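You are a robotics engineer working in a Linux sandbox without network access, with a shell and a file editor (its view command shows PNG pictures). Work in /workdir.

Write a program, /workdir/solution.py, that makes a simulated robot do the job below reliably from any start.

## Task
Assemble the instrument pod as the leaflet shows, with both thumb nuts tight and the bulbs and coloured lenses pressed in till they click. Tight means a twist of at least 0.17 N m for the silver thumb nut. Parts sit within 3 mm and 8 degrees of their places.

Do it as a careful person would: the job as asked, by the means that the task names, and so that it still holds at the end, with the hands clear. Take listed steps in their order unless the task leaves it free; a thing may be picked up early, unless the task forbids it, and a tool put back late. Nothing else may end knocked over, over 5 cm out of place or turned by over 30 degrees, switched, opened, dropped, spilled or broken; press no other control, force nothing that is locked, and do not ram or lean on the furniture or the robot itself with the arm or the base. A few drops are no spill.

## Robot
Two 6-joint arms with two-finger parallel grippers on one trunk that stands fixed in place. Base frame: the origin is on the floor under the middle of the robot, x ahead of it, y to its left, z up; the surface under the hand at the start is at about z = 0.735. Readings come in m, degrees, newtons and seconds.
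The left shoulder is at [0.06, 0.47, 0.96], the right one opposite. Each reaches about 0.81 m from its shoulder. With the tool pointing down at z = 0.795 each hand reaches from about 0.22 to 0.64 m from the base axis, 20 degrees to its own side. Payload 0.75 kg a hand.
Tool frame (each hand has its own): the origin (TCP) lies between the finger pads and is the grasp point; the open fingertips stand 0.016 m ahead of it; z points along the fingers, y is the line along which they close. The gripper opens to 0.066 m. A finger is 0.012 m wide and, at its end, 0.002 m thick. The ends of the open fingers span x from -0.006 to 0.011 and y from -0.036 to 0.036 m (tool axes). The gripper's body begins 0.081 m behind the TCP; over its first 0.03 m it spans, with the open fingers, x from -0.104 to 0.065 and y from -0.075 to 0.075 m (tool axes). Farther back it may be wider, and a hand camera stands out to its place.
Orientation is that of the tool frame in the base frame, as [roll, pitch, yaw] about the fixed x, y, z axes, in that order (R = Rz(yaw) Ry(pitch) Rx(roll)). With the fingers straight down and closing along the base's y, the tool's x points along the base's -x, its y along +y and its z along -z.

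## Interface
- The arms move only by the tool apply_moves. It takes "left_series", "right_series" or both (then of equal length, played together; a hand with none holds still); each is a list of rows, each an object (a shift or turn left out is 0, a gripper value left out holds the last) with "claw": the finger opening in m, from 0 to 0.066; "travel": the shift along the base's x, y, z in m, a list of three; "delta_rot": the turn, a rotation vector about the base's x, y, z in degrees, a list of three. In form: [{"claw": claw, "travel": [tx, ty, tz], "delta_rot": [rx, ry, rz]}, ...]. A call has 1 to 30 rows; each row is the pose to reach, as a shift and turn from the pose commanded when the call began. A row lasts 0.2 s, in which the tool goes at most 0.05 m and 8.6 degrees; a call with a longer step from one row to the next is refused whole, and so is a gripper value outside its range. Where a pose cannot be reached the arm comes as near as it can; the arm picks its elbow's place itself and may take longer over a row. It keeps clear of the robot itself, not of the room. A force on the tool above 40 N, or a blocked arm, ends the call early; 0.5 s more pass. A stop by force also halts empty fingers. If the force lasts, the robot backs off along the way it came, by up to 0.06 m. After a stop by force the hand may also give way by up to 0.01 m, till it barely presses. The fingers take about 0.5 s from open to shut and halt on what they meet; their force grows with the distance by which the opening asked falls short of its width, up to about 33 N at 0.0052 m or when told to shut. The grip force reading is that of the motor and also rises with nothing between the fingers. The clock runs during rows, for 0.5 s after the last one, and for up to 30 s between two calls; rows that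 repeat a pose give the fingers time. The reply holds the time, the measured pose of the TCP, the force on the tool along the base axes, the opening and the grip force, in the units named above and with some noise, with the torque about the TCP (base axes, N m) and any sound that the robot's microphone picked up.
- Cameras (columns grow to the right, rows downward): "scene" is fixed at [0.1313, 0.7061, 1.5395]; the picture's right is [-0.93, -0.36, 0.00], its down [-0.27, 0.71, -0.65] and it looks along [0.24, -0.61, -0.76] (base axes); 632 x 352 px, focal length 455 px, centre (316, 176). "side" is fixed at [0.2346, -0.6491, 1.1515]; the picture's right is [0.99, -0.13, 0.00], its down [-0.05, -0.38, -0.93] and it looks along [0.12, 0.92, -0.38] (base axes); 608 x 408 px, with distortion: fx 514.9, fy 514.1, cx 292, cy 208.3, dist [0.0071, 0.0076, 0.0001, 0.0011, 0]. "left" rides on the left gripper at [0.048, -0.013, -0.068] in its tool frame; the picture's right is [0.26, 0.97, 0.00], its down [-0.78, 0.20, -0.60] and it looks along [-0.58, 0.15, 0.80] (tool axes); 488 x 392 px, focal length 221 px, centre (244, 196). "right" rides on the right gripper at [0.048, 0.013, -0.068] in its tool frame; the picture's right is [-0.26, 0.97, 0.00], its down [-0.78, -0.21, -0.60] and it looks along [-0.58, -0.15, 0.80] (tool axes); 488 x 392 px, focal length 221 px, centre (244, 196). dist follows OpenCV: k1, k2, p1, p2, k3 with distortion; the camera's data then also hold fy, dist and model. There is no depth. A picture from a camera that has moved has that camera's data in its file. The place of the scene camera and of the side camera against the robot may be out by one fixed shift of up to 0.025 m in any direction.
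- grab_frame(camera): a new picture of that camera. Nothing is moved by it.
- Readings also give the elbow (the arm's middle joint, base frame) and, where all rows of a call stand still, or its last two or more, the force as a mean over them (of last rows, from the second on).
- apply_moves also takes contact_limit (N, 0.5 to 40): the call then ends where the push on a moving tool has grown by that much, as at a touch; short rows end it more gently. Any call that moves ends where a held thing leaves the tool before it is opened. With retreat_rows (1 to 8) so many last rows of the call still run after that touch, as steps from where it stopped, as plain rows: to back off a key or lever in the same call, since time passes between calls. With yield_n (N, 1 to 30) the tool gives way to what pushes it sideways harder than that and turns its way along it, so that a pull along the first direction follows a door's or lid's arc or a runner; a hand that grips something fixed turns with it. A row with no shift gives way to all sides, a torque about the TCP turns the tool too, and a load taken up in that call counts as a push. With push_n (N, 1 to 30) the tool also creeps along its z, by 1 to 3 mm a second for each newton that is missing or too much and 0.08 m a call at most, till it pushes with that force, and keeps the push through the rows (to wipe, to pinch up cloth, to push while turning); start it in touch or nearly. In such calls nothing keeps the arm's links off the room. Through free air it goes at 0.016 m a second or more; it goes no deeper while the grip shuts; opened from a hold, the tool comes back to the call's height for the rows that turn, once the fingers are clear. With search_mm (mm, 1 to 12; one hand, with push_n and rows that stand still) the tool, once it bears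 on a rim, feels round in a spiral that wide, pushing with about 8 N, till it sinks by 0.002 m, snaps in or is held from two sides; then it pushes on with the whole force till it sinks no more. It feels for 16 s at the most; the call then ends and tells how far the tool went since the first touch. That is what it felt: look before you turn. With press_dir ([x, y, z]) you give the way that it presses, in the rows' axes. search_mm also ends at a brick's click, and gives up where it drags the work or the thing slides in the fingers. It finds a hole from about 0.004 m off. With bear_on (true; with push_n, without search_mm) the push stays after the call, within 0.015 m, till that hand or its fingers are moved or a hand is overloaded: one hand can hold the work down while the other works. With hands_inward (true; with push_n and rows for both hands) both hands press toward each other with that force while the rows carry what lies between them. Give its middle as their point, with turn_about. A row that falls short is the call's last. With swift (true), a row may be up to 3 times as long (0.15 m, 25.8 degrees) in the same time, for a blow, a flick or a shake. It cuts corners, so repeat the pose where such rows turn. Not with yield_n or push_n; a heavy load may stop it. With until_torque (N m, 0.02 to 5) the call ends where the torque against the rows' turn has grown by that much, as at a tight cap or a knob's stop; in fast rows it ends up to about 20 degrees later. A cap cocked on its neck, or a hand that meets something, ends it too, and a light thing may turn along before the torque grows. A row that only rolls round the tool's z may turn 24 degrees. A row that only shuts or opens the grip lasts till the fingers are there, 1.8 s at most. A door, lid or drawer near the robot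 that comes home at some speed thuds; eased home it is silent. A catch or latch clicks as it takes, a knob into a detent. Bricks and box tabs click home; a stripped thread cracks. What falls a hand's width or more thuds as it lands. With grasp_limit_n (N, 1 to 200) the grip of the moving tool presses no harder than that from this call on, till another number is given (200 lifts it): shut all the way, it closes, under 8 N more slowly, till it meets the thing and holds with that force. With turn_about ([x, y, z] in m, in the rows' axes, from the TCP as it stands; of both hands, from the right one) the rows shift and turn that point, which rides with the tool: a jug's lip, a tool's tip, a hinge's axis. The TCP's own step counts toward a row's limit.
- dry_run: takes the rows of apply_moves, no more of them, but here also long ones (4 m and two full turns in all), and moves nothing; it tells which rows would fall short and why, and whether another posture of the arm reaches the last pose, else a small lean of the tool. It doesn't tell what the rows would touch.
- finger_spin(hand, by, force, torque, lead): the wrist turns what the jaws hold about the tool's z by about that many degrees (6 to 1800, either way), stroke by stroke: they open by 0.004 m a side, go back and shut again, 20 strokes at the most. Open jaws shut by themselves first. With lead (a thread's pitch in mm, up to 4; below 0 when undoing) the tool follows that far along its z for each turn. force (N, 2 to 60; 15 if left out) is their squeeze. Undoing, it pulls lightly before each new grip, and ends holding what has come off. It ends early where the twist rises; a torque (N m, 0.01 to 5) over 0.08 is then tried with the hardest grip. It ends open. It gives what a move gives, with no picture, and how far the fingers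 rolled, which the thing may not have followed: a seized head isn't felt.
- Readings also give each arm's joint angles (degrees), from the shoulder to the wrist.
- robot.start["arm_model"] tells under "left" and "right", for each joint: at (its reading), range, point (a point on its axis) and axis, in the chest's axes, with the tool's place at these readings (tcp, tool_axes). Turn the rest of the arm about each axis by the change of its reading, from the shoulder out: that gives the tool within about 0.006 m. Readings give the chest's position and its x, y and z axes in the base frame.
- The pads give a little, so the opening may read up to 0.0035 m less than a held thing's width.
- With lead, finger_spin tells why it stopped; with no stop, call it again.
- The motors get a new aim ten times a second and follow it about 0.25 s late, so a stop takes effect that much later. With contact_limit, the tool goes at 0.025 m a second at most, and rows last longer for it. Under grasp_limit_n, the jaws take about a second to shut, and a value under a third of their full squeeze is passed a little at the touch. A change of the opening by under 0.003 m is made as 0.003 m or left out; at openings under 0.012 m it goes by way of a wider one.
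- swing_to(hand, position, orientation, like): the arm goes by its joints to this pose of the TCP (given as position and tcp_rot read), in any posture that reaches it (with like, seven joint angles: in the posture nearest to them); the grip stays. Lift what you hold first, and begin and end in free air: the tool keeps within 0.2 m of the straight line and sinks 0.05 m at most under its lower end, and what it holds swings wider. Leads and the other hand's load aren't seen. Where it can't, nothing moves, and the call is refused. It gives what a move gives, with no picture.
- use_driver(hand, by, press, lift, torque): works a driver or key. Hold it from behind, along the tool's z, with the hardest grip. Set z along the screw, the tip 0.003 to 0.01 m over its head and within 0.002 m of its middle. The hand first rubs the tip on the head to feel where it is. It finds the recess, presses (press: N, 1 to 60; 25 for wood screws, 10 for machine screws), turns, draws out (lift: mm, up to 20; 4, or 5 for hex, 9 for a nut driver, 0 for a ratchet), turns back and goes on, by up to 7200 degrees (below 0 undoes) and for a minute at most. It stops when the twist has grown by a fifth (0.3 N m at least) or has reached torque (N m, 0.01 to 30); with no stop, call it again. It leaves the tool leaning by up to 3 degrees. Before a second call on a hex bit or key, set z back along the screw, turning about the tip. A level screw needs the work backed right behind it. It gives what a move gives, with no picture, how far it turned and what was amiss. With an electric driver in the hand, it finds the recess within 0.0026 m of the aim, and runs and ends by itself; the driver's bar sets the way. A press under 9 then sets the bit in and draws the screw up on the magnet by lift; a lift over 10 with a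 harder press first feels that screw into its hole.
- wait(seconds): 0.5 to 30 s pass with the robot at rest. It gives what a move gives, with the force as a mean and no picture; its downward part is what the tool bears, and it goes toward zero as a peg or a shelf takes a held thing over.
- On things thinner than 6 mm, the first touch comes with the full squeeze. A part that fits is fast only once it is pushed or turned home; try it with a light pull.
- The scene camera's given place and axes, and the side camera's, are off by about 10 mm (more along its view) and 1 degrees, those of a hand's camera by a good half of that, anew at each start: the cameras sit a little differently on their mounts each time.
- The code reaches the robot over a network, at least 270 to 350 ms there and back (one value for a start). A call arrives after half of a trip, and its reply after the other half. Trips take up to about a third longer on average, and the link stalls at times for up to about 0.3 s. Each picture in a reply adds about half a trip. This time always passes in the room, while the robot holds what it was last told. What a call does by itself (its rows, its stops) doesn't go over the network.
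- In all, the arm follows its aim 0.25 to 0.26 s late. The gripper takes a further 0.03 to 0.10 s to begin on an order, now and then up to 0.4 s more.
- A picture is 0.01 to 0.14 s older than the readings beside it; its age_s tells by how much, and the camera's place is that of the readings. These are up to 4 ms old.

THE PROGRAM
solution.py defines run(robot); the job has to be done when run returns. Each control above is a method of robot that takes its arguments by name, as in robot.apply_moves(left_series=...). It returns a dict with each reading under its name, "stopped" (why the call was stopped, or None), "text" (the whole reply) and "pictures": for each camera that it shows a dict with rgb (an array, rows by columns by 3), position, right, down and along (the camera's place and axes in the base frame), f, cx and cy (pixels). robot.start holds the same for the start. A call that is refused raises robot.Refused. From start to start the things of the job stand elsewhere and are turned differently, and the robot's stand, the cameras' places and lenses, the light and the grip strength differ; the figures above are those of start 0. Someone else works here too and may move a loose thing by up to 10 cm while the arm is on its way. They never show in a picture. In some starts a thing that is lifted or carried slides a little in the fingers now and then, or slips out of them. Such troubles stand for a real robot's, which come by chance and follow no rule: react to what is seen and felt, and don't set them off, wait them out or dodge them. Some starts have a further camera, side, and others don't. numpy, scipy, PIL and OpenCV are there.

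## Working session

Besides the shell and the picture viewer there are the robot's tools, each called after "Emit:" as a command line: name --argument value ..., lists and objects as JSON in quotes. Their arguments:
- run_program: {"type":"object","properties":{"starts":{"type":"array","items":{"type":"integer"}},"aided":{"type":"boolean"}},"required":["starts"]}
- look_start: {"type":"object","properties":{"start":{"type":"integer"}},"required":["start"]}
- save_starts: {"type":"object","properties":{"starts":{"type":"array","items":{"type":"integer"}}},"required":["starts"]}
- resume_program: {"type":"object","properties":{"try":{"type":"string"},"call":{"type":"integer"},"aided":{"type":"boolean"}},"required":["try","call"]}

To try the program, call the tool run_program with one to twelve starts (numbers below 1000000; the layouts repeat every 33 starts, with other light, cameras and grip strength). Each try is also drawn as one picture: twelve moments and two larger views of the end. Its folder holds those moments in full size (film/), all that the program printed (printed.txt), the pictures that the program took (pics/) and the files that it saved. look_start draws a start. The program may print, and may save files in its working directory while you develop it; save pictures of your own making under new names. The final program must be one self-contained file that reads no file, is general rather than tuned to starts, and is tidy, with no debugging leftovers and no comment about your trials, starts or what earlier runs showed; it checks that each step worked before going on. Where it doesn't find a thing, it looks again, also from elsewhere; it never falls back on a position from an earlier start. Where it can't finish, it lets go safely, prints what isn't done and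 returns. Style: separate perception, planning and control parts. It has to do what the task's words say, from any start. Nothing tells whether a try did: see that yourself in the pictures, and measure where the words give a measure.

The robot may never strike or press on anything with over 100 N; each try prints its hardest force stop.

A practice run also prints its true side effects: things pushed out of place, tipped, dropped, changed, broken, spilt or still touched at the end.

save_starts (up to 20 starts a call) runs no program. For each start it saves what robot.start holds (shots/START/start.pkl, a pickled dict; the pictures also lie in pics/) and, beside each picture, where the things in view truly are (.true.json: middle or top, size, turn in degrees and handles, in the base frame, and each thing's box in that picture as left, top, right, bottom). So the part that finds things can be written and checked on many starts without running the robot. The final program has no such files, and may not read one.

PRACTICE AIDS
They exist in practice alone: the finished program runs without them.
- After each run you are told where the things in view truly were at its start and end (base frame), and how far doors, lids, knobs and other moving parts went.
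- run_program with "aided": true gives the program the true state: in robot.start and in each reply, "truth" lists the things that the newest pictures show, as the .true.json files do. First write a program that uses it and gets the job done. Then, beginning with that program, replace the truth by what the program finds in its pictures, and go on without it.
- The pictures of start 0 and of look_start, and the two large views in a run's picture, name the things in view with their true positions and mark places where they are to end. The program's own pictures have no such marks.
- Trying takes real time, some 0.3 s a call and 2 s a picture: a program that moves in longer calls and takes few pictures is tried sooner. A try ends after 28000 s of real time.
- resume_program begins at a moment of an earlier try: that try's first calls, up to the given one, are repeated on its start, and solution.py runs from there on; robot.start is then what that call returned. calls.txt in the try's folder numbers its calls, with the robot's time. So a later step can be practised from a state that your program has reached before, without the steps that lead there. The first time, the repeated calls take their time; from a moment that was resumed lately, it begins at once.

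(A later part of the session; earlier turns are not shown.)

```bash
cd /workdir && cat src/h_task.py
```

```text
# ======================================================================================
# The job: getting to know the arms and the table
# ======================================================================================

FIRST_LOOKS = ((-0.12, 0.16, 0.33, 0, -10), (0.03, 0.16, 0.33, 0, 0), (0.16, 0.16, 0.33, 0, 15))
SURVEY = ((0.15, 0.27, 0.25, 0, 20), (0.03, 0.15, 0.22, -60, 20), (-0.04, 0.3, 0.22, -95, 0), (0, 0.08, 0.2, -150, -40),
          (-0.1, 0.02, 0.25, -20, 10), (-0.08, 0.22, 0.22, 0, 20), (0.12, 0.1, 0.24, 0, 35), (0.03, 0.15, 0.22, 60, 20),
          (0.06, 0.33, 0.22, 95, 0), (0, 0.08, 0.2, 150, -40))
INSPECTION = ((((0, 0), (55, 20)), 2, 0.72), (((-55, 20),), 2, 0.62), (((110, 20), (-110, 20)), 1, 0.5))
STOCK = {FASCIA: 1, GAUGES[0]: 1, GAUGES[1]: 1, BULB: 3, NUT: 2, **{kind: 1 for kind in LENSES.values()}}


def tour(arm, looks, swerve=0):
    """Pictures of the arm's half of the table, each with the joint readings."""
    for x, y, distance, yaw, tilt in looks:
        view = arm.look_at([x, y * SIDE[arm.hand], 0], distance, yaw + swerve, tilt)
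        if view:
            yield view, arm.q


def calibrate(arm, swerve):
    """Learns the arm's and its camera's errors from pictures of the board, and returns those pictures."""
    calibration = arm.calibration = Calibration(arm.hand, arm.calibration.nominal_mount, arm.calibration.rough_base)
    shots = list(tour(arm, FIRST_LOOKS, swerve))

    def posed():
        return [View(v.rgb, v.focal, v.centre, calibration.tool(q) @ calibration.mount(), v.hidden) for v, q in shots]

    def learn(k, pod, doubt=MM):
        reaches = (20, 14, 10, 7, 5, 3, 2, 2) if len(calibration.sightings) < 7 else (7, 5, 3, 2, 2)
        fit, pod = fit_camera(posed()[k], pod, doubt, reaches)
        if fit.share > 0.6:
            calibration.add(shots[k][1], fit)
        return pod

    first = shots[0][0]
    fingers = View(np.max([v.rgb for v, _ in shots], 0), first.focal, first.centre, calibration.mount())
    mount = fit_mount(fingers, arm.opening)
    calibration.add(None, mount)
    board = find_board(posed())
    if mount.share < 0.7 or board is None:
        raise Failed(f"the {arm.hand} camera did not make out the fingers and the board")
    calibration.rough_base = inv(board) @ calibration.rough_base
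    pod = rough_pod(posed(), False)
    if np.linalg.norm(pod[:3, 3]) < 0.012 and abs(yaw_of(pod)) < 7 * DEG:
        pod = learn(0, np.eye(4))
    else:
        pod = learn(0, pod, 5 * MM)
    if len(calibration.sightings) < 2:
        raise Failed(f"the {arm.hand} camera's picture did not match the board")
    for k in range(1, len(shots)):
        learn(k, pod)
    for shot in tour(arm, SURVEY, swerve):
        shots.append(shot)
        learn(-1, pod)
    if (np.linalg.norm(calibration.errors(calibration.x), axis=1) < 8).sum() < 9:
        raise Failed(f"the {arm.hand} arm could not be calibrated")
    if arm.look_at(carry(calibration.base(), (STAND_FRONT - 0.01, 0.15 * SIDE[arm.hand], STAND_TOP)), 0.2):
        calibration.stand_front = find_stand(arm.look(), calibration.base())
    views = posed()
    gain = (WOOD / wood_colour(views)).astype(np.float32)
    arm.white_balance = arm.white_balance * gain
    return [View(v.rgb * gain, v.focal, v.centre, v.pose, v.hidden) for v in views]


def persist(tries, action):
    """Calls action(attempt) until it works."""
    for attempt in range(tries):
        try:
            return action(attempt)
        except Failed as trouble:
            if attempt == tries - 1:
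                raise
            print(f"Trying again: {trouble}")


class Bench:
    """Both arms and the scene: finds parts, picks them up and sets them down."""

    def __init__(self, robot):
        self.link = Link(robot)
        self.arms = [Arm(self.link, hand) for hand in SIDE]
        self.scene = Scene()
        self.misses = [[] for _ in SIDE]

    def use(self, arm):
        """Gets the other arm out of the way."""
        for other in self.arms:
            if other is not arm:
                other.park()
        return arm

    def nearest(self, point):
        return min(self.arms, key=lambda arm: np.linalg.norm(arm.calibration.shoulder() - point))

    def survey(self):
        views = []
        for arm in self.arms:
            views += persist(4, lambda attempt: calibrate(self.use(arm), (0, 20, -20, 35)[attempt]))
        if not self.scene.see_pod(best_views(views, 0 * Z, 4)):
            self.find_pod(self.nearest(0 * Z))
        self.scene.take_stock(views, STOCK)

    def search(self, kind, around=None):
        """Looks for a missing part: first around a place, then over the whole table, and from other sides."""
        rounds = [[(self.nearest(around), around, yaw, 10) for yaw in (0, 60, -60)]] if around is not None else []
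        for yaw, tilt in ((0, 10), (50, 20)):
            rounds.append([(arm, (x, y * SIDE[arm.hand], 0), yaw, tilt) for arm in self.arms
                           for x, y in ((-0.1, 0.07), (0.02, 0.05), (0.15, 0.1), (0.15, 0.3), (-0.08, 0.3))])
        for looks in rounds:
            views = [self.use(arm).look_at(target, 0.25, yaw, tilt) for arm, target, yaw, tilt in looks]
            views = [v for v in views if v]
            for inside_pod in (False, True) if views else ():
                self.scene.take_stock(views, {kind: STOCK[kind]}, inside_pod)
                if sum(p.kind is kind for p in self.scene.parts) == STOCK[kind]:
                    return

    def find_pod(self, arm):
        """Looks for the pod from above when it is not where it was."""
        views = []
        for yaw, tilt in ((0, 10), (50, 20), (-50, 20)):
            views += filter(None, [self.use(arm).look_at(self.scene.pod[:3, 3], 0.27, yaw, tilt)])
            if views and self.scene.see_pod(views, self.scene.guess_pod(views)):
                return
        raise Failed("the pod was not found")

    def watch_pod(self, arm):
        """Updates the held part's pose and, as far as the hand's camera sees it past that part, the pod's."""
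        view = arm.look()
        self.check_hold(arm, view)
        if arm.held.kind is FASCIA:
            if not self.scene.dials_in_place(view):
                raise Failed("the pod has moved")
        elif not self.scene.glimpse_pod(view):
            arm.rise()
            self.find_pod(arm)

    def sight_pod(self, arm, tool):
        """Measures the pod from where the hand will be when it holds the fascia, which hides the pod."""
        arm.hover(tool)
        if not self.scene.see_pod([arm.look()]):
            self.find_pod(arm)
            raise Failed("the pod has moved")

    def lose(self, part):
        """Forgets where a part was and looks for it."""
        self.scene.parts.remove(part)
        self.search(part.kind, part.middle * (1, 1, 0))

    def inspect(self, arm, part):
        """Takes a close look at a loose part from two sides or more and updates its pose. Returns the pictures."""
        kind, views, floor = part.kind, [], self.scene.floor_for(part)
        distance = 0.15 + 1.2 * min(kind.radius, 0.06)
        for looks, least_views, enough in INSPECTION:
            views += filter(None, [self.use(arm).look_at(part.middle, distance, *look) for look in looks])
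            if len(views) < least_views:
                continue
            best = find_again(views, part, floor)
            if best.score > enough:
                part.pose, part.steady = best.pose, best.steady
                return views
            if best.score < 0.15:
                break
        self.lose(part)
        raise Failed(f"the {kind.name} was not where it had been")

    def plan(self, part, seat, bias=(0, 0), held=None):
        return plan_transfer([arm.calibration for arm in self.arms], part, self.scene.pod @ seat,
                             obstacles_for(self.scene, part), self.misses, bias, held)

    @contextmanager
    def trying(self, transfer, tool):
        """Notes the tool's pose as one to avoid if what is done there fails."""
        self.misses[transfer.hand].append(tool)
        yield
        self.misses[transfer.hand].pop()

    def prepare(self, part, seat):
        """Has the part inspected by the arm that is to pick it up. Returns the plan and the pictures."""
        try:
            hand = self.plan(part, seat).hand
        except Failed:
            hand = self.arms.index(self.nearest(part.middle))
        for loyalty in (0.7, 10):
            views = self.inspect(self.arms[hand], part)
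            transfer = self.plan(part, seat, loyalty * (np.arange(2) != hand))
            if transfer.hand == hand:
                return transfer, views
            hand = transfer.hand
        raise Failed(f"neither hand can take the {part.kind.name}")

    def pick(self, part, transfer, views):
        arm, kind, grip = self.arms[transfer.hand], part.kind, transfer.grip
        arm.hover(transfer.start @ grip.approach)
        arm.line(shift((0.012 + 0.5 * kind.height) * Z) @ transfer.start @ grip.approach)
        view = arm.look()
        if kind.fit([view], transfer.start, resting_prior(part.steady), (6, 4, 3, 2, 2)).share < 0.4:
            raise Failed(f"the {kind.name} has moved")
        part.pose = kind.fit([*views, view], transfer.start, resting_prior(part.steady)).pose
        arm.settle(part.pose @ grip.approach, 1.3 * MM, 0.005)
        arm.grip(0)
        if not arm.grips(grip.width):
            arm.grip(transfer.opening)
            raise Failed(f"the fingers did not shut on the {kind.name} as they should")
        pose = inv(arm.pose) @ part.pose @ grip.approach @ inv(grip.tool)
        arm.held = Part(kind, shift((inv(grip.tool) - pose)[1, 3] * Y) @ pose)
        arm.grasp = Grasp(arm.pose, transfer.opening, grip.width, arm.held.pose)
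        arm.rise()
        self.check_hold(arm, arm.look())

    def check_hold(self, arm, view):
        """Makes sure that the part is between the fingers, and updates its pose there."""
        if not arm.holds():
            raise Failed(f"the {arm.held.kind.name} is no longer held")
        arm.held.pose = see_held(view, arm.calibration.mount(), arm.held, arm.grasp.pose, arm.opening).pose

    def let_go(self, arm, part, opening):
        part.pose = arm.pose @ arm.held.pose
        arm.grip(opening)
        arm.held = None
        arm.rise()

    def set_down(self, arm, part, transfer):
        arm.hover(transfer.goal @ inv(arm.held.pose))
        self.check_hold(arm, arm.look())
        pose = transfer.goal @ inv(arm.held.pose)
        arm.line(shift(0.008 * Z) @ pose)
        arm.line(shift(-1.5 * MM * Z) @ pose, 0.003)
        self.let_go(arm, part, transfer.release)
        part.pose, part.steady = transfer.goal, True

    def bring(self, part, seat):
        """Brings a part over its seat, by way of the board if need be. Returns the arm that holds it and the plan."""
        for _ in range(5):
            transfer, views = self.prepare(part, seat)
            arm, planned = self.arms[transfer.hand], self.scene.pod
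            arm.grip(transfer.opening)
            if transfer.final and part.kind is FASCIA:
                self.sight_pod(arm, transfer.goal @ transfer.grip.tool)
            with self.trying(transfer, transfer.start @ transfer.grip.approach):
                self.pick(part, transfer, views)
            for _ in range(3):
                if not transfer.final:
                    break
                with self.trying(transfer, transfer.goal @ transfer.grip.tool):
                    arm.hover(transfer.goal @ inv(arm.held.pose))
                self.watch_pod(arm)
                if np.linalg.norm(gap(planned, self.scene.pod) * (1, 1, 1, 0.1, 0.1, 0.1)) < 0.008:
                    transfer.goal = inv(planned) @ transfer.goal
                    return arm, transfer
                bias = np.where(np.arange(2) == transfer.hand, 0, np.inf)
                transfer, planned = self.plan(part, seat, bias, transfer.grip), self.scene.pod
            if transfer.final:
                break
            with self.trying(transfer, transfer.goal @ transfer.grip.tool):
                self.set_down(arm, part, transfer)
        raise Failed(f"the {part.kind.name} could not be brought to the pod")

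    def put_back(self, arm, part):
        """Sets the held part down where it was taken."""
        arm.rise()
        arm.hover(arm.grasp.tool)
        arm.line(shift(0.008 * Z) @ arm.grasp.tool)
        arm.line(arm.grasp.tool, 0.003)
        self.let_go(arm, part, arm.grasp.opening)

    def empty_hands(self, part):
        """Leaves both hands empty and in free air. A part that has slipped out is looked for."""
        for arm in self.arms:
            if arm.held:
                arm.grip(0)
            if arm.holds():
                self.put_back(arm, part)
            elif arm.held:
                part.pose, arm.held = arm.pose @ arm.held.pose, None
                arm.rise()
                arm.grip(MAX_OPENING)
                self.lose(part)
            arm.rise()


# ======================================================================================
# The job: fitting the parts
# ======================================================================================

@dataclass
class Seat:
    """Where a part belongs in the pod's frame, and the heights above that (mm) at which it enters and is in."""
    kind: Kind
    place: tuple
    mouth: float
    inside: float
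    clicks: bool = False

    @property
    def pose(self):
        return shift(np.array(self.place) * MM)


THREAD = 5.5
SEATS = [*(Seat(BULB, (x, y, 4.6), 6.5, 4.5, True) for x, y in SOCKETS),
         *(Seat(kind, (0, ring[0], POD_FLOOR), 8.5, 3) for kind, ring in zip(GAUGES, GAUGE_RINGS)),
         Seat(FASCIA, (0, 0, FASCIA_SEAT), 15.5, 2.5),
         *(Seat(NUT, (x, y, COVER + THREAD), STUD_TOP - COVER - THREAD, 4) for x, y in STUDS),
         *(Seat(LENSES[tint], (x, BAR[1], FASCIA_SEAT + BAR_TOP - 7), 7, 5.3, True)
           for tint, (x, _) in COLLARS.items())]
NUDGES = np.array([(0, 0), (0, 0), (1, 0), (-1, 0), (0, 1), (0, -1), (1, 1), (-1, -1), (1, -1), (-1, 1)]) * 1.5 * MM
KEY_TURNS = np.array([0, 5, -5, 10, -10]) * DEG
BRACE_PUSH = 12


class Assembly(Bench):
    """Fits the parts in the leaflet's order."""

    def height(self, arm, goal):
        """How far (mm) the held part is above its goal."""
        return ((arm.pose @ arm.held.pose)[2, 3] - goal[2, 3]) / MM

    def descend(self, arm, seat, goal, tool):
        """Lowers the held part stage by stage, pushing lightly on what stops it. Returns the height it gets to."""
        stages = np.linspace(seat.mouth - 3, 1.5 * seat.clicks, 1 + int(seat.mouth / 5))
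        for stage in stages:
            pose = shift(stage * MM * Z) @ tool
            arm.line(pose, 0.002)
            if stage == stages[-1] or self.height(arm, goal) > stage + 1.5:
                arm.push(pose, 0, 3)
                if self.height(arm, goal) > stage + 1.8:
                    break
        return self.height(arm, goal)

    def enter(self, arm, seat, spun):
        """Lowers the held part into its seat, aiming anew until it goes in. Returns the tool's pose at the seat."""
        misses = key_misses = 0
        while misses < len(NUDGES) and key_misses < len(KEY_TURNS):
            arm.line(shift((seat.mouth + 10) * MM * Z) @ self.scene.pod @ spun @ inv(arm.held.pose))
            self.watch_pod(arm)
            goal = shift([*NUDGES[misses], 0]) @ self.scene.pod_as_seen @ spun @ turn(2, KEY_TURNS[key_misses])
            tool = goal @ inv(arm.held.pose)
            if np.linalg.norm(gap(arm.pose, tool)[:2]) > 0.012:
                raise Failed("the pod has moved")
            arm.settle(shift((seat.mouth + 3.5) * MM * Z) @ tool, np.array([0.7, 0.7, 1.5]) * MM)
            height = self.descend(arm, seat, goal, tool)
            if height < seat.inside:
                return tool
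            if seat.kind in GAUGES and height < 6.5:
                key_misses += 1
            else:
                misses += 1
        raise Failed(f"the {seat.kind.name} would not go into its place")

    def press(self, arm, tool, most):
        """Pushes harder and harder until the part clicks, or gives way without a click."""
        force, start = 3, None
        while force < most and not self.link.clicked and arm.push(tool, force, force + 3):
            force += 3
            if force == 12:
                start = arm.pose[2, 3]
            if force > 12 and start - arm.pose[2, 3] > 2 * MM:
                break
        arm.ease(force, 4)

    def thumb(self, arm, part):
        """Presses on a bulb or a lens that stands in its hole with the shut fingers."""
        top = carry(self.scene.pod @ part.seat, (part.kind.height + 1.5 * MM) * Z)
        tool = plan_press(arm.calibration, top[None], np.zeros(1), arm.other_arm(), obstacles_for(self.scene, part))[1]
        if tool is None:
            raise Failed(f"the fingers cannot get on top of the {part.kind.name}")
        arm.grip(0)
        tool = self.approach(arm, tool)
        arm.settle(shift(3 * MM * Z) @ tool, 0.8 * MM)
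        arm.line(tool, 0.002)
        self.press(arm, tool, 36)
        arm.rise()

    def approach(self, arm, tool):
        """Comes to just over a pose at the pod and looks again. Returns the pose, moved along with the pod."""
        planned = self.scene.pod
        arm.hover(tool)
        seen = self.scene.glimpse_pod(arm.look(), 0.5)
        moved = self.scene.pod @ inv(planned) @ tool
        if not seen or np.linalg.norm(gap(tool, moved)[:3]) > 0.008:
            raise Failed("the pod has moved")
        arm.line(shift(0.012 * Z) @ moved)
        return moved

    def place(self, arm, part, seat, transfer):
        self.link.clicked = False
        tool = self.enter(arm, seat, transfer.goal)
        if seat.clicks:
            self.press(arm, tool, 27)
        else:
            arm.ease(3, 1)
        self.let_go(arm, part, transfer.release)

    def sits(self, views, part):
        """Whether pictures show the pod with the part in its seat."""
        if not self.scene.see_pod(views):
            return False
        kind, seat = part.kind, self.scene.pod_as_seen @ part.seat
        if kind is FASCIA:
            return abs(seat[2, 3] - FASCIA_SEAT * MM) < 3 * MM and seat[2, 2] > np.cos(2 * DEG)
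        if kind is BULB or kind in LENSES.values():
            return any(stands_at(view, kind, seat) for view in views)
        sighting = refine(views, kind, seat, False)
        error = abs(untwist(sighting.pose @ inv(seat), carry(seat, kind.middle)))
        return (sighting.score > 0.4 and error[:3].max() < 3 * MM
                and (kind is NUT or (error[3:5].max() < 5 * DEG and error[5] < 7 * DEG)))

    def seen_in_seat(self, arm, part):
        """Looks at a fitted part from two sides, and from others if that does not show it in its seat."""
        for yaws in ((-30, 30), (-70, 0, 70)):
            views = [self.use(arm).look_at(part.middle, 0.19, yaw, 15) for yaw in yaws]
            views = [view for view in views if view]
            if views and not self.scene.see_pod(views):
                self.find_pod(arm)
            elif views and self.sits(views, part):
                return True
        return False

    def confirm(self, arm, part, seat):
        """Counts a part as fitted if it is seen in its seat and, where it should, has clicked; else looks for it."""
        part.seat = seat.pose
        for presses_left in (2, 1, 0):
            if not self.seen_in_seat(arm, part):
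                break
            if self.link.clicked or not seat.clicks:
                return
            if presses_left:
                try:
                    self.thumb(arm, part)
                except Failed as trouble:
                    print(f"Trying again: {trouble}")
                    arm.rise()
        part.seat = None
        self.lose(part)
        raise Failed(f"the {part.kind.name} is not home in its place")

    def choose(self, seat):
        """The loose part for a seat: one that could roll off the board's edge, or else the nearest."""
        if not self.scene.loose(seat.kind):
            self.search(seat.kind)
        if not self.scene.loose(seat.kind):
            raise Failed(f"no {seat.kind.name} was found")
        place = carry(self.scene.pod, seat.pose[:3, 3])
        return min(self.scene.loose(seat.kind),
                   key=lambda p: (min(abs(box_distance(p.middle, *BOARD)), 4), np.linalg.norm(p.middle - place)))

    def fit(self, seat):
        part = self.choose(seat)
        try:
            arm, transfer = self.bring(part, seat.pose)
            with self.trying(transfer, transfer.goal @ transfer.grip.tool):
                self.place(arm, part, seat, transfer)
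        except Failed:
            persist(3, lambda _: self.empty_hands(part))
            raise
        self.confirm(arm, part, seat)
        return part

    def turn_home(self, nut, twists):
        """One hand turns a nut down its stud while the other keeps the pod from turning along.

        The list of twists read so far lasts from try to try. The stop at a snug nut ends the other hand's push, too.
        """
        home = np.r_[nut.seat[:2, 3], COVER * MM]
        team = plan_teamwork([arm.calibration for arm in self.arms], self.scene.pod, carry(self.scene.pod, home),
                             obstacles_for(self.scene, nut))
        arm, helper = self.arms[team.hand], self.arms[1 - team.hand]
        self.use(arm).grip(TURNING_OPENING)
        helper.grip(0)
        try:
            arm.hover(team.poses(arm.calibration, carry(self.scene.pod, home), team.half))
            brace = self.approach(helper, team.brace)
            helper.line(brace, 0.003)
            helper.push(brace, 0, BRACE_PUSH)
            self.approach(arm, team.poses(arm.calibration, carry(self.scene.pod, home), team.half))
            turner = Turner(arm, team, carry(self.scene.pod, home))
            if not twists:
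                turner.run_down()
                helper.push(brace, 0, BRACE_PUSH)
            turner.draw_tight(self.scene, twists)
        finally:
            arm.grip(TURNING_OPENING)
            arm.rise()
            helper.rise()
        pilot, nut.seat = nut.seat, shift(home)
        if not self.seen_in_seat(arm, nut):
            nut.seat = pilot
            twists.clear()
            raise Failed("the thumb nut is not down on the fascia")

    def tighten(self, nut):
        twists = []

        def attempt(number):
            if number:
                self.find_pod(self.nearest(nut.middle))
            self.turn_home(nut, twists)

        persist(8, attempt)
        twist = np.sort(twists)[-3]
        if twist < TIGHT:
            raise Failed(f"the fingers slip on the thumb nut at a twist of {twist:.2f} N m")
        print(f"A thumb nut is tight, with a twist of {twist:.2f} N m read.")

    def build(self, to_do):
        """Works through a list of seats, and takes each off it when it is done."""
        self.survey()
        while to_do:
            self.misses = [[] for _ in SIDE]
            part = persist(7, lambda _: self.fit(to_do[0]))
            if part.kind is NUT:
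                self.tighten(part)
            to_do.pop(0)

    def withdraw(self):
        """Lets go of whatever is still held, as low as the hand can safely get, and takes both hands away."""
        for arm in self.arms:
            try:
                if arm.held:
                    self.put_back(arm, Part(arm.held.kind, arm.held.pose))
                arm.rise()
                arm.park()
            except Failed as trouble:
                print(f"The {arm.hand} hand was not taken away: {trouble}")


def run(robot):
    job, to_do = Assembly(robot), list(SEATS)
    try:
        job.build(to_do)
        print("The instrument pod is assembled.")
    except Failed as trouble:
        print(f"Stopped because {trouble}. Not done: {', '.join(seat.kind.name for seat in to_do)}.")
    finally:
        job.withdraw()
```

```bash
cd /workdir && cat src/g_control.py
```

```text
# ======================================================================================
# Control: the arms
# ======================================================================================

class Link:
    """The robot and its latest readings.

    It keeps the hands' commanded poses, which any stop makes unknown, and whether a part was heard to snap in and
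    not to pop out again.
    """

    def __init__(self, robot):
        self.robot, self.reply = robot, robot.start
        self.aims = {}
        self.clicked = False

    def call(self, control, **arguments):
        try:
            self.reply = getattr(self.robot, control)(**arguments)
        except self.robot.Refused as refusal:
            raise Refused(f"{control} was refused: {refusal}") from None
        if self.reply["stopped"]:
            self.aims.clear()
        for sound in re.findall(r"\b(snap|pop)\b", " ".join(re.findall(r"heard:.*", self.reply["text"]))):
            self.clicked = sound == "snap"
        return self.reply


def camera_pose(picture):
    U, _, V = np.linalg.svd(np.array([picture["right"], picture["down"], picture["along"]]).T)
    T = shift(picture["position"])
    T[:3, :3] = U @ V
    return T


def sag(hand, q):
    """How far the arm's weight draws each joint from its command."""
    L = weight_levers(hand, q)
    return np.array([0, 1.63 * L[0] + 1.76 * L[1], 2.0 * L[2], 3.5 * L[3], 1.95 * L[4], 0]) * DEG


def slack(hand, q):
    """How far a joint's command has to lead before the joint overcomes its friction."""
    return np.array([0.28, 0.1 + 1.365 * abs(weight_levers(hand, q)[1]), 0.42, 0.12, 0.11, 0.26]) * DEG


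STIFFNESS = np.array([95, 240, 240, 50, 88, 20])
NO_LOAD = np.zeros((0, 3))


@dataclass
class Grasp:
    """How a held part was taken: the tool's pose, the opening before, its width and its pose in the tool frame."""
    tool: np.ndarray
    opening: float
    width: float
    pose: np.ndarray


class Arm:
    """One arm, moved in true world poses: makes up for its calibration errors, sag and friction."""
    ROW_SHIFT, ROW_TURN, ROWS = 0.047, 8.5 * DEG, 30

    def __init__(self, link, hand):
        self.link, self.hand = link, hand
        start = read_pose(link.reply, hand)
        self.calibration = Calibration(hand, inv(start) @ camera_pose(link.reply["pictures"][hand]), USUAL_BASE)
        self.white_balance = np.ones(3)
        self.held = None
        self.grasp = None
        self.parked = False

    @property
    def q(self):
        return read_joints(self.link.reply, self.hand)

    @property
    def pose(self):
        return self.calibration.tool(self.q)

    @property
    def aim(self):
        return self.link.aims.get(self.hand)

    @property
    def bend(self):
        return 1 if self.calibration.wrist_bend(self.q) >= 0 else -1

    @property
    def opening(self):
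        return self.link.reply[self.hand + "_gripper_width"]

    @property
    def load(self):
        """The corners of the held part in the tool frame."""
        return carry(self.held.pose, self.held.kind.corners) if self.held else NO_LOAD

    def grips(self, width):
        return -5 * MM < self.opening - width < 2.5 * MM

    def holds(self):
        return self.held is not None and self.grips(self.grasp.width)

    def look(self):
        picture = self.link.robot.grab_frame(camera=self.hand)["pictures"][self.hand]
        view = View((picture["rgb"] * self.white_balance).astype(np.float32), picture["f"],
                    np.array([picture["cx"], picture["cy"]]) - 0.5, self.calibration.mount())
        view.hidden = hidden_by_hand(view, self.opening, self.held)
        view.pose = self.pose @ view.pose
        return view

    def holding(self, q, push=0.0):
        """The command that holds the joints at q while the fingertips bear their load and push down."""
        force = ((HANDLING[self.held.kind].weight if self.held else 0) - push) * Z
        true = q + self.calibration.offsets(q, self.calibration.x)
        tips = carry(forward(self.hand, true), FINGERTIPS - 2 * MM * Z)
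        return q - sag(self.hand, q) + force @ jacobian(self.hand, true, tips)[:3] / STIFFNESS

    def jump(self, command):
        """Sends one joint command, which also makes the commanded pose known."""
        T, like = forward(self.hand, command), np.zeros(7)
        like[READ_INDEX] = command * READ_SIGN[self.hand] / DEG
        self.link.call("swing_to", hand=self.hand, position=T[:3, 3].tolist(), like=like.tolist(),
                       orientation=Rotation.from_matrix(T[:3, :3]).as_euler("xyz", degrees=True).tolist())
        if self.link.reply["stopped"]:
            raise Failed(f"the {self.hand} arm was stopped on its way: {self.link.reply['stopped']}")
        self.link.aims[self.hand] = T

    def command(self, commands, **options):
        """Sends joint commands as rows, with further rows wherever a step would be too long."""
        if self.aim is None:
            self.jump(self.holding(self.q))
        poses = [self.aim]
        for T in forward(self.hand, np.array(commands)):
            step, last = gap(poses[-1], T), poses[-1]
            n = int(max(np.linalg.norm(step[:3]) / self.ROW_SHIFT, np.linalg.norm(step[3:]) / self.ROW_TURN)) + 1
            poses += [blend(last, T, (k + 1) / n) for k in range(n)]
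        for batch in np.array_split(np.array(poses[1:]), (len(poses) - 2) // self.ROWS + 1):
            steps = [gap(self.aim, T) for T in batch]
            rows = [{"travel": s[:3].tolist(), "delta_rot": (s[3:] / DEG).tolist()} for s in steps]
            reply = self.link.call("apply_moves", **{self.hand + "_series": rows}, **options)
            if reply["stopped"] or "out of reach" in reply["text"]:
                self.link.aims.pop(self.hand, None)
                return False
            self.link.aims[self.hand] = batch[-1]
        return True

    def leading(self, path, push):
        """The commands that lead the joints along a path of readings, ahead of their friction."""
        heading, commands = np.zeros(6), []
        for before, q in zip(path, path[1:]):
            heading = np.where(abs(q - before) > 0.004 * DEG, np.sign(q - before), heading)
            commands.append(self.holding(q, push) + heading * slack(self.hand, q))
        return commands

    def follow(self, path, push=0.0, **options):
        """Goes along a path of readings and lets the joints rest at its end."""
        commands = self.leading(np.vstack([self.q, path]), push)
        return self.command([*commands, commands[-1], self.holding(path[-1], push)], **options)

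    def path_through(self, poses):
        path = self.calibration.joints(poses, self.bend)
        if np.isnan(path).any():
            raise Failed(f"the {self.hand} arm cannot reach that far")
        return path

    def line(self, goal, step=0.012):
        """Moves the tool along a straight line, with a slow end."""
        start = self.pose
        way = gap(start, goal)
        rows = int(max(np.linalg.norm(way[:3]) / step, np.linalg.norm(way[3:]) / (5 * DEG))) + 1
        share = np.r_[np.linspace(0, 1 - 0.25 / rows, rows + 1)[1:], 1]
        if not self.follow(self.path_through(np.array([blend(start, goal, t) for t in share]))):
            raise Failed(f"the {self.hand} arm fell short: {self.link.reply['stopped'] or 'out of reach'}")

    def glide(self, q):
        """Goes straight in joint space by rows."""
        if not self.follow(np.linspace(self.q, q, 4 + int(abs(q - self.q).max() / (4 * DEG)))[1:]):
            raise Failed(f"the {self.hand} arm was stopped on its way")

    def swing(self, *stops):
        """Goes through free air, straight in joint space from stop to stop.

        With a load the robot refuses some swings, and all that take the wrist through straight; rows do those.
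        """
        self.parked = False
        for stop in stops:
            start = self.q
            if self.held and start[4] * stop[4] < 0:
                self.glide(stop)
                continue
            for q in np.linspace(start, stop, 2 + int(abs(stop - start).max() / (100 * DEG)))[1:]:
                try:
                    self.jump(self.holding(q) + np.sign(stop - start) * slack(self.hand, q))
                except Refused:
                    self.glide(q)

    def other_arm(self):
        other = next(hand for hand in SIDE if hand != self.hand)
        return arm_balls(other, read_joints(self.link.reply, other))

    def route(self, q):
        return route(self.calibration, self.q, q, self.opening, self.load, self.other_arm())

    def travel(self, q):
        stops = self.route(q)
        if stops is None:
            raise Failed(f"the {self.hand} arm has no free way")
        self.swing(*stops)

    def hover(self, pose):
        """Travels to the safe height over a pose, in the posture that suits that pose."""
        q, _ = postures(self.calibration, pose[None], min(self.opening, 0.02), APPROACH)
        bend = 1 if self.calibration.wrist_bend(q[0]) >= 0 else -1
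        q = self.calibration.joints(overhead(pose, self.opening, self.load), bend)
        if np.isnan(q).any():
            raise Failed(f"the {self.hand} arm cannot reach that far")
        self.travel(q)

    def rise(self):
        """Lifts the hand straight up to the safe height."""
        if lowest(self.pose, self.opening, self.load) < SAFE_HEIGHT - 3 * MM:
            self.line(shift(3 * MM * Z) @ overhead(self.pose, self.opening, self.load))

    def park(self):
        if not self.parked:
            self.travel(inverse(self.hand, tool_pose([0.3, 0.44 * SIDE[self.hand], 1.05], 0, 0)))
            self.parked = True

    def look_at(self, target, distance, yaw=0, tilt=0):
        """A picture of a place from about the given direction (degrees), or None if the arm can't get there."""
        for q in viewpoints(self.calibration, self.q, np.asarray(target, float), distance, yaw * DEG, tilt * DEG,
                            self.opening, self.load):
            stops = self.route(q)
            if stops:
                self.swing(*stops)
                view = self.look()
                view.hidden |= self.calibration.past_stand(view.eye, view.pixel_points()) < 3 * MM
                return view
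        return None

    def settle(self, goal, within, step=0.004, tries=3):
        """Goes to a pose, and corrects while the tool is farther off than within along the world's axes."""
        for _ in range(tries):
            self.line(goal, step)
            if np.all(abs(gap(goal, self.pose)[:3]) < within):
                break

    def push(self, pose, start, end):
        """Holds the tool to a pose while its downward push goes from one force to another."""
        q = self.calibration.joints(pose, self.bend)
        forces = np.linspace(start, end, 2 + int(abs(end - start) / 2.5))[1:]
        return self.command([self.holding(q, force) for force in (*forces, end)])

    def ease(self, force, rest):
        """Takes a push down to a lighter one."""
        for less in (force / 2.5, rest):
            if rest <= less < force:
                self.push(self.pose, force, less)
                force = less

    def sweep(self, poses, push=0.0, **options):
        """Moves the tool through poses. Says whether it got to the last one."""
        return self.follow(self.path_through(poses), push, **options)

    def wind(self, poses, push=0.0):
        """Turns the tool from the first pose through the others, and returns the torque about the vertical at each."""
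        path, torques = self.path_through(poses), []
        for before, q in zip(path, path[1:]):
            if not self.command(self.leading(np.linspace(before, q, 3), push)):
                raise Failed(f"the {self.hand} hand's turn was {self.link.reply['stopped'] or 'out of reach'}")
            torques.append(self.link.reply[self.hand + "_ft_torque"][2])
        return np.array(torques)

    def grip(self, opening):
        self.link.call("apply_moves", **{self.hand + "_series": [{"claw": float(opening)}]})

    def pinch(self):
        """Shuts the fingers slowly and lightly at first, so that a part which they only just catch is not flung."""
        for force in (5, 200):
            self.link.call("apply_moves", **{self.hand + "_series": [{"claw": 0.0}]}, grasp_limit_n=force)


SLACK_TWIST, SNUG, TIGHT = 0.09, 0.12, 0.17
TIGHT_STROKES, MOST_STROKES = 12, 32


class Turner:
    """A hand at a thumb nut, which it turns clockwise stroke by stroke."""

    def __init__(self, arm, team, nut):
        self.arm, self.team, self.nut = arm, team, nut

    def poses(self, yaws):
        return self.team.poses(self.arm.calibration, self.nut, yaws)

    def arc(self, start, end):
        return self.poses(np.linspace(start, end, 2 + int(abs(end - start) / 8.4))[1:])

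    def come_to(self, yaw):
        """Turns the open fingers about the nut."""
        now = wrap(yaw_of(self.arm.pose) - yaw_of(self.poses(0))) / DEG
        if abs(now - yaw) > 20:
            self.arm.sweep(self.arc(now, yaw))
        self.arm.settle(self.poses(yaw), 1.2 * MM)

    def take(self, yaw):
        self.come_to(yaw)
        self.arm.grip(0)
        if not self.arm.grips(NUT_WIDTH):
            raise Failed("the fingers missed the thumb nut")

    def run_down(self):
        """Turns the nut in long strokes until it resists."""
        arm, half = self.arm, self.team.half
        for _ in range(2 + int(1500 / half)):
            self.take(half)
            through = arm.sweep(self.arc(half, -half), 2, until_torque=SNUG)
            if not through and "torque" not in (arm.link.reply["stopped"] or ""):
                raise Failed("the fingers slipped off the thumb nut")
            arm.grip(TURNING_OPENING)
            if not through:
                return
        raise Failed("the thumb nut turns without getting tight")

    def draw_tight(self, scene, twists):
        """Turns the nut on in short strokes, and adds the highest twist of each to a list.

        A nut can bind for some strokes and then turn on, and the fingers slip before they could harm the thread, so
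        the strokes go on until many have been tight.
        """
        arm, start = self.arm, self.nut
        yaws = self.team.short_stroke(arm.calibration, start)
        self.come_to(yaws[0])
        friction = arm.wind(self.poses(yaws)).mean()
        while np.sum(np.array(twists) >= TIGHT) < TIGHT_STROKES and len(twists) < MOST_STROKES:
            view = arm.look()
            self.nut = see_nut(view, self.nut)
            if self.nut is None or np.linalg.norm(self.nut - start) > 0.018 or not scene.glimpse_pod(view, 0.35):
                raise Failed("the pod has moved")
            self.take(yaws[0])
            twists.append(arm.wind(self.poses(yaws), 2).max() - friction)
            arm.grip(TURNING_OPENING)
            if len(twists) >= 6 and max(twists[-6:]) < SLACK_TWIST:
                twists.clear()
                raise Failed("the thumb nut still turns freely")
```

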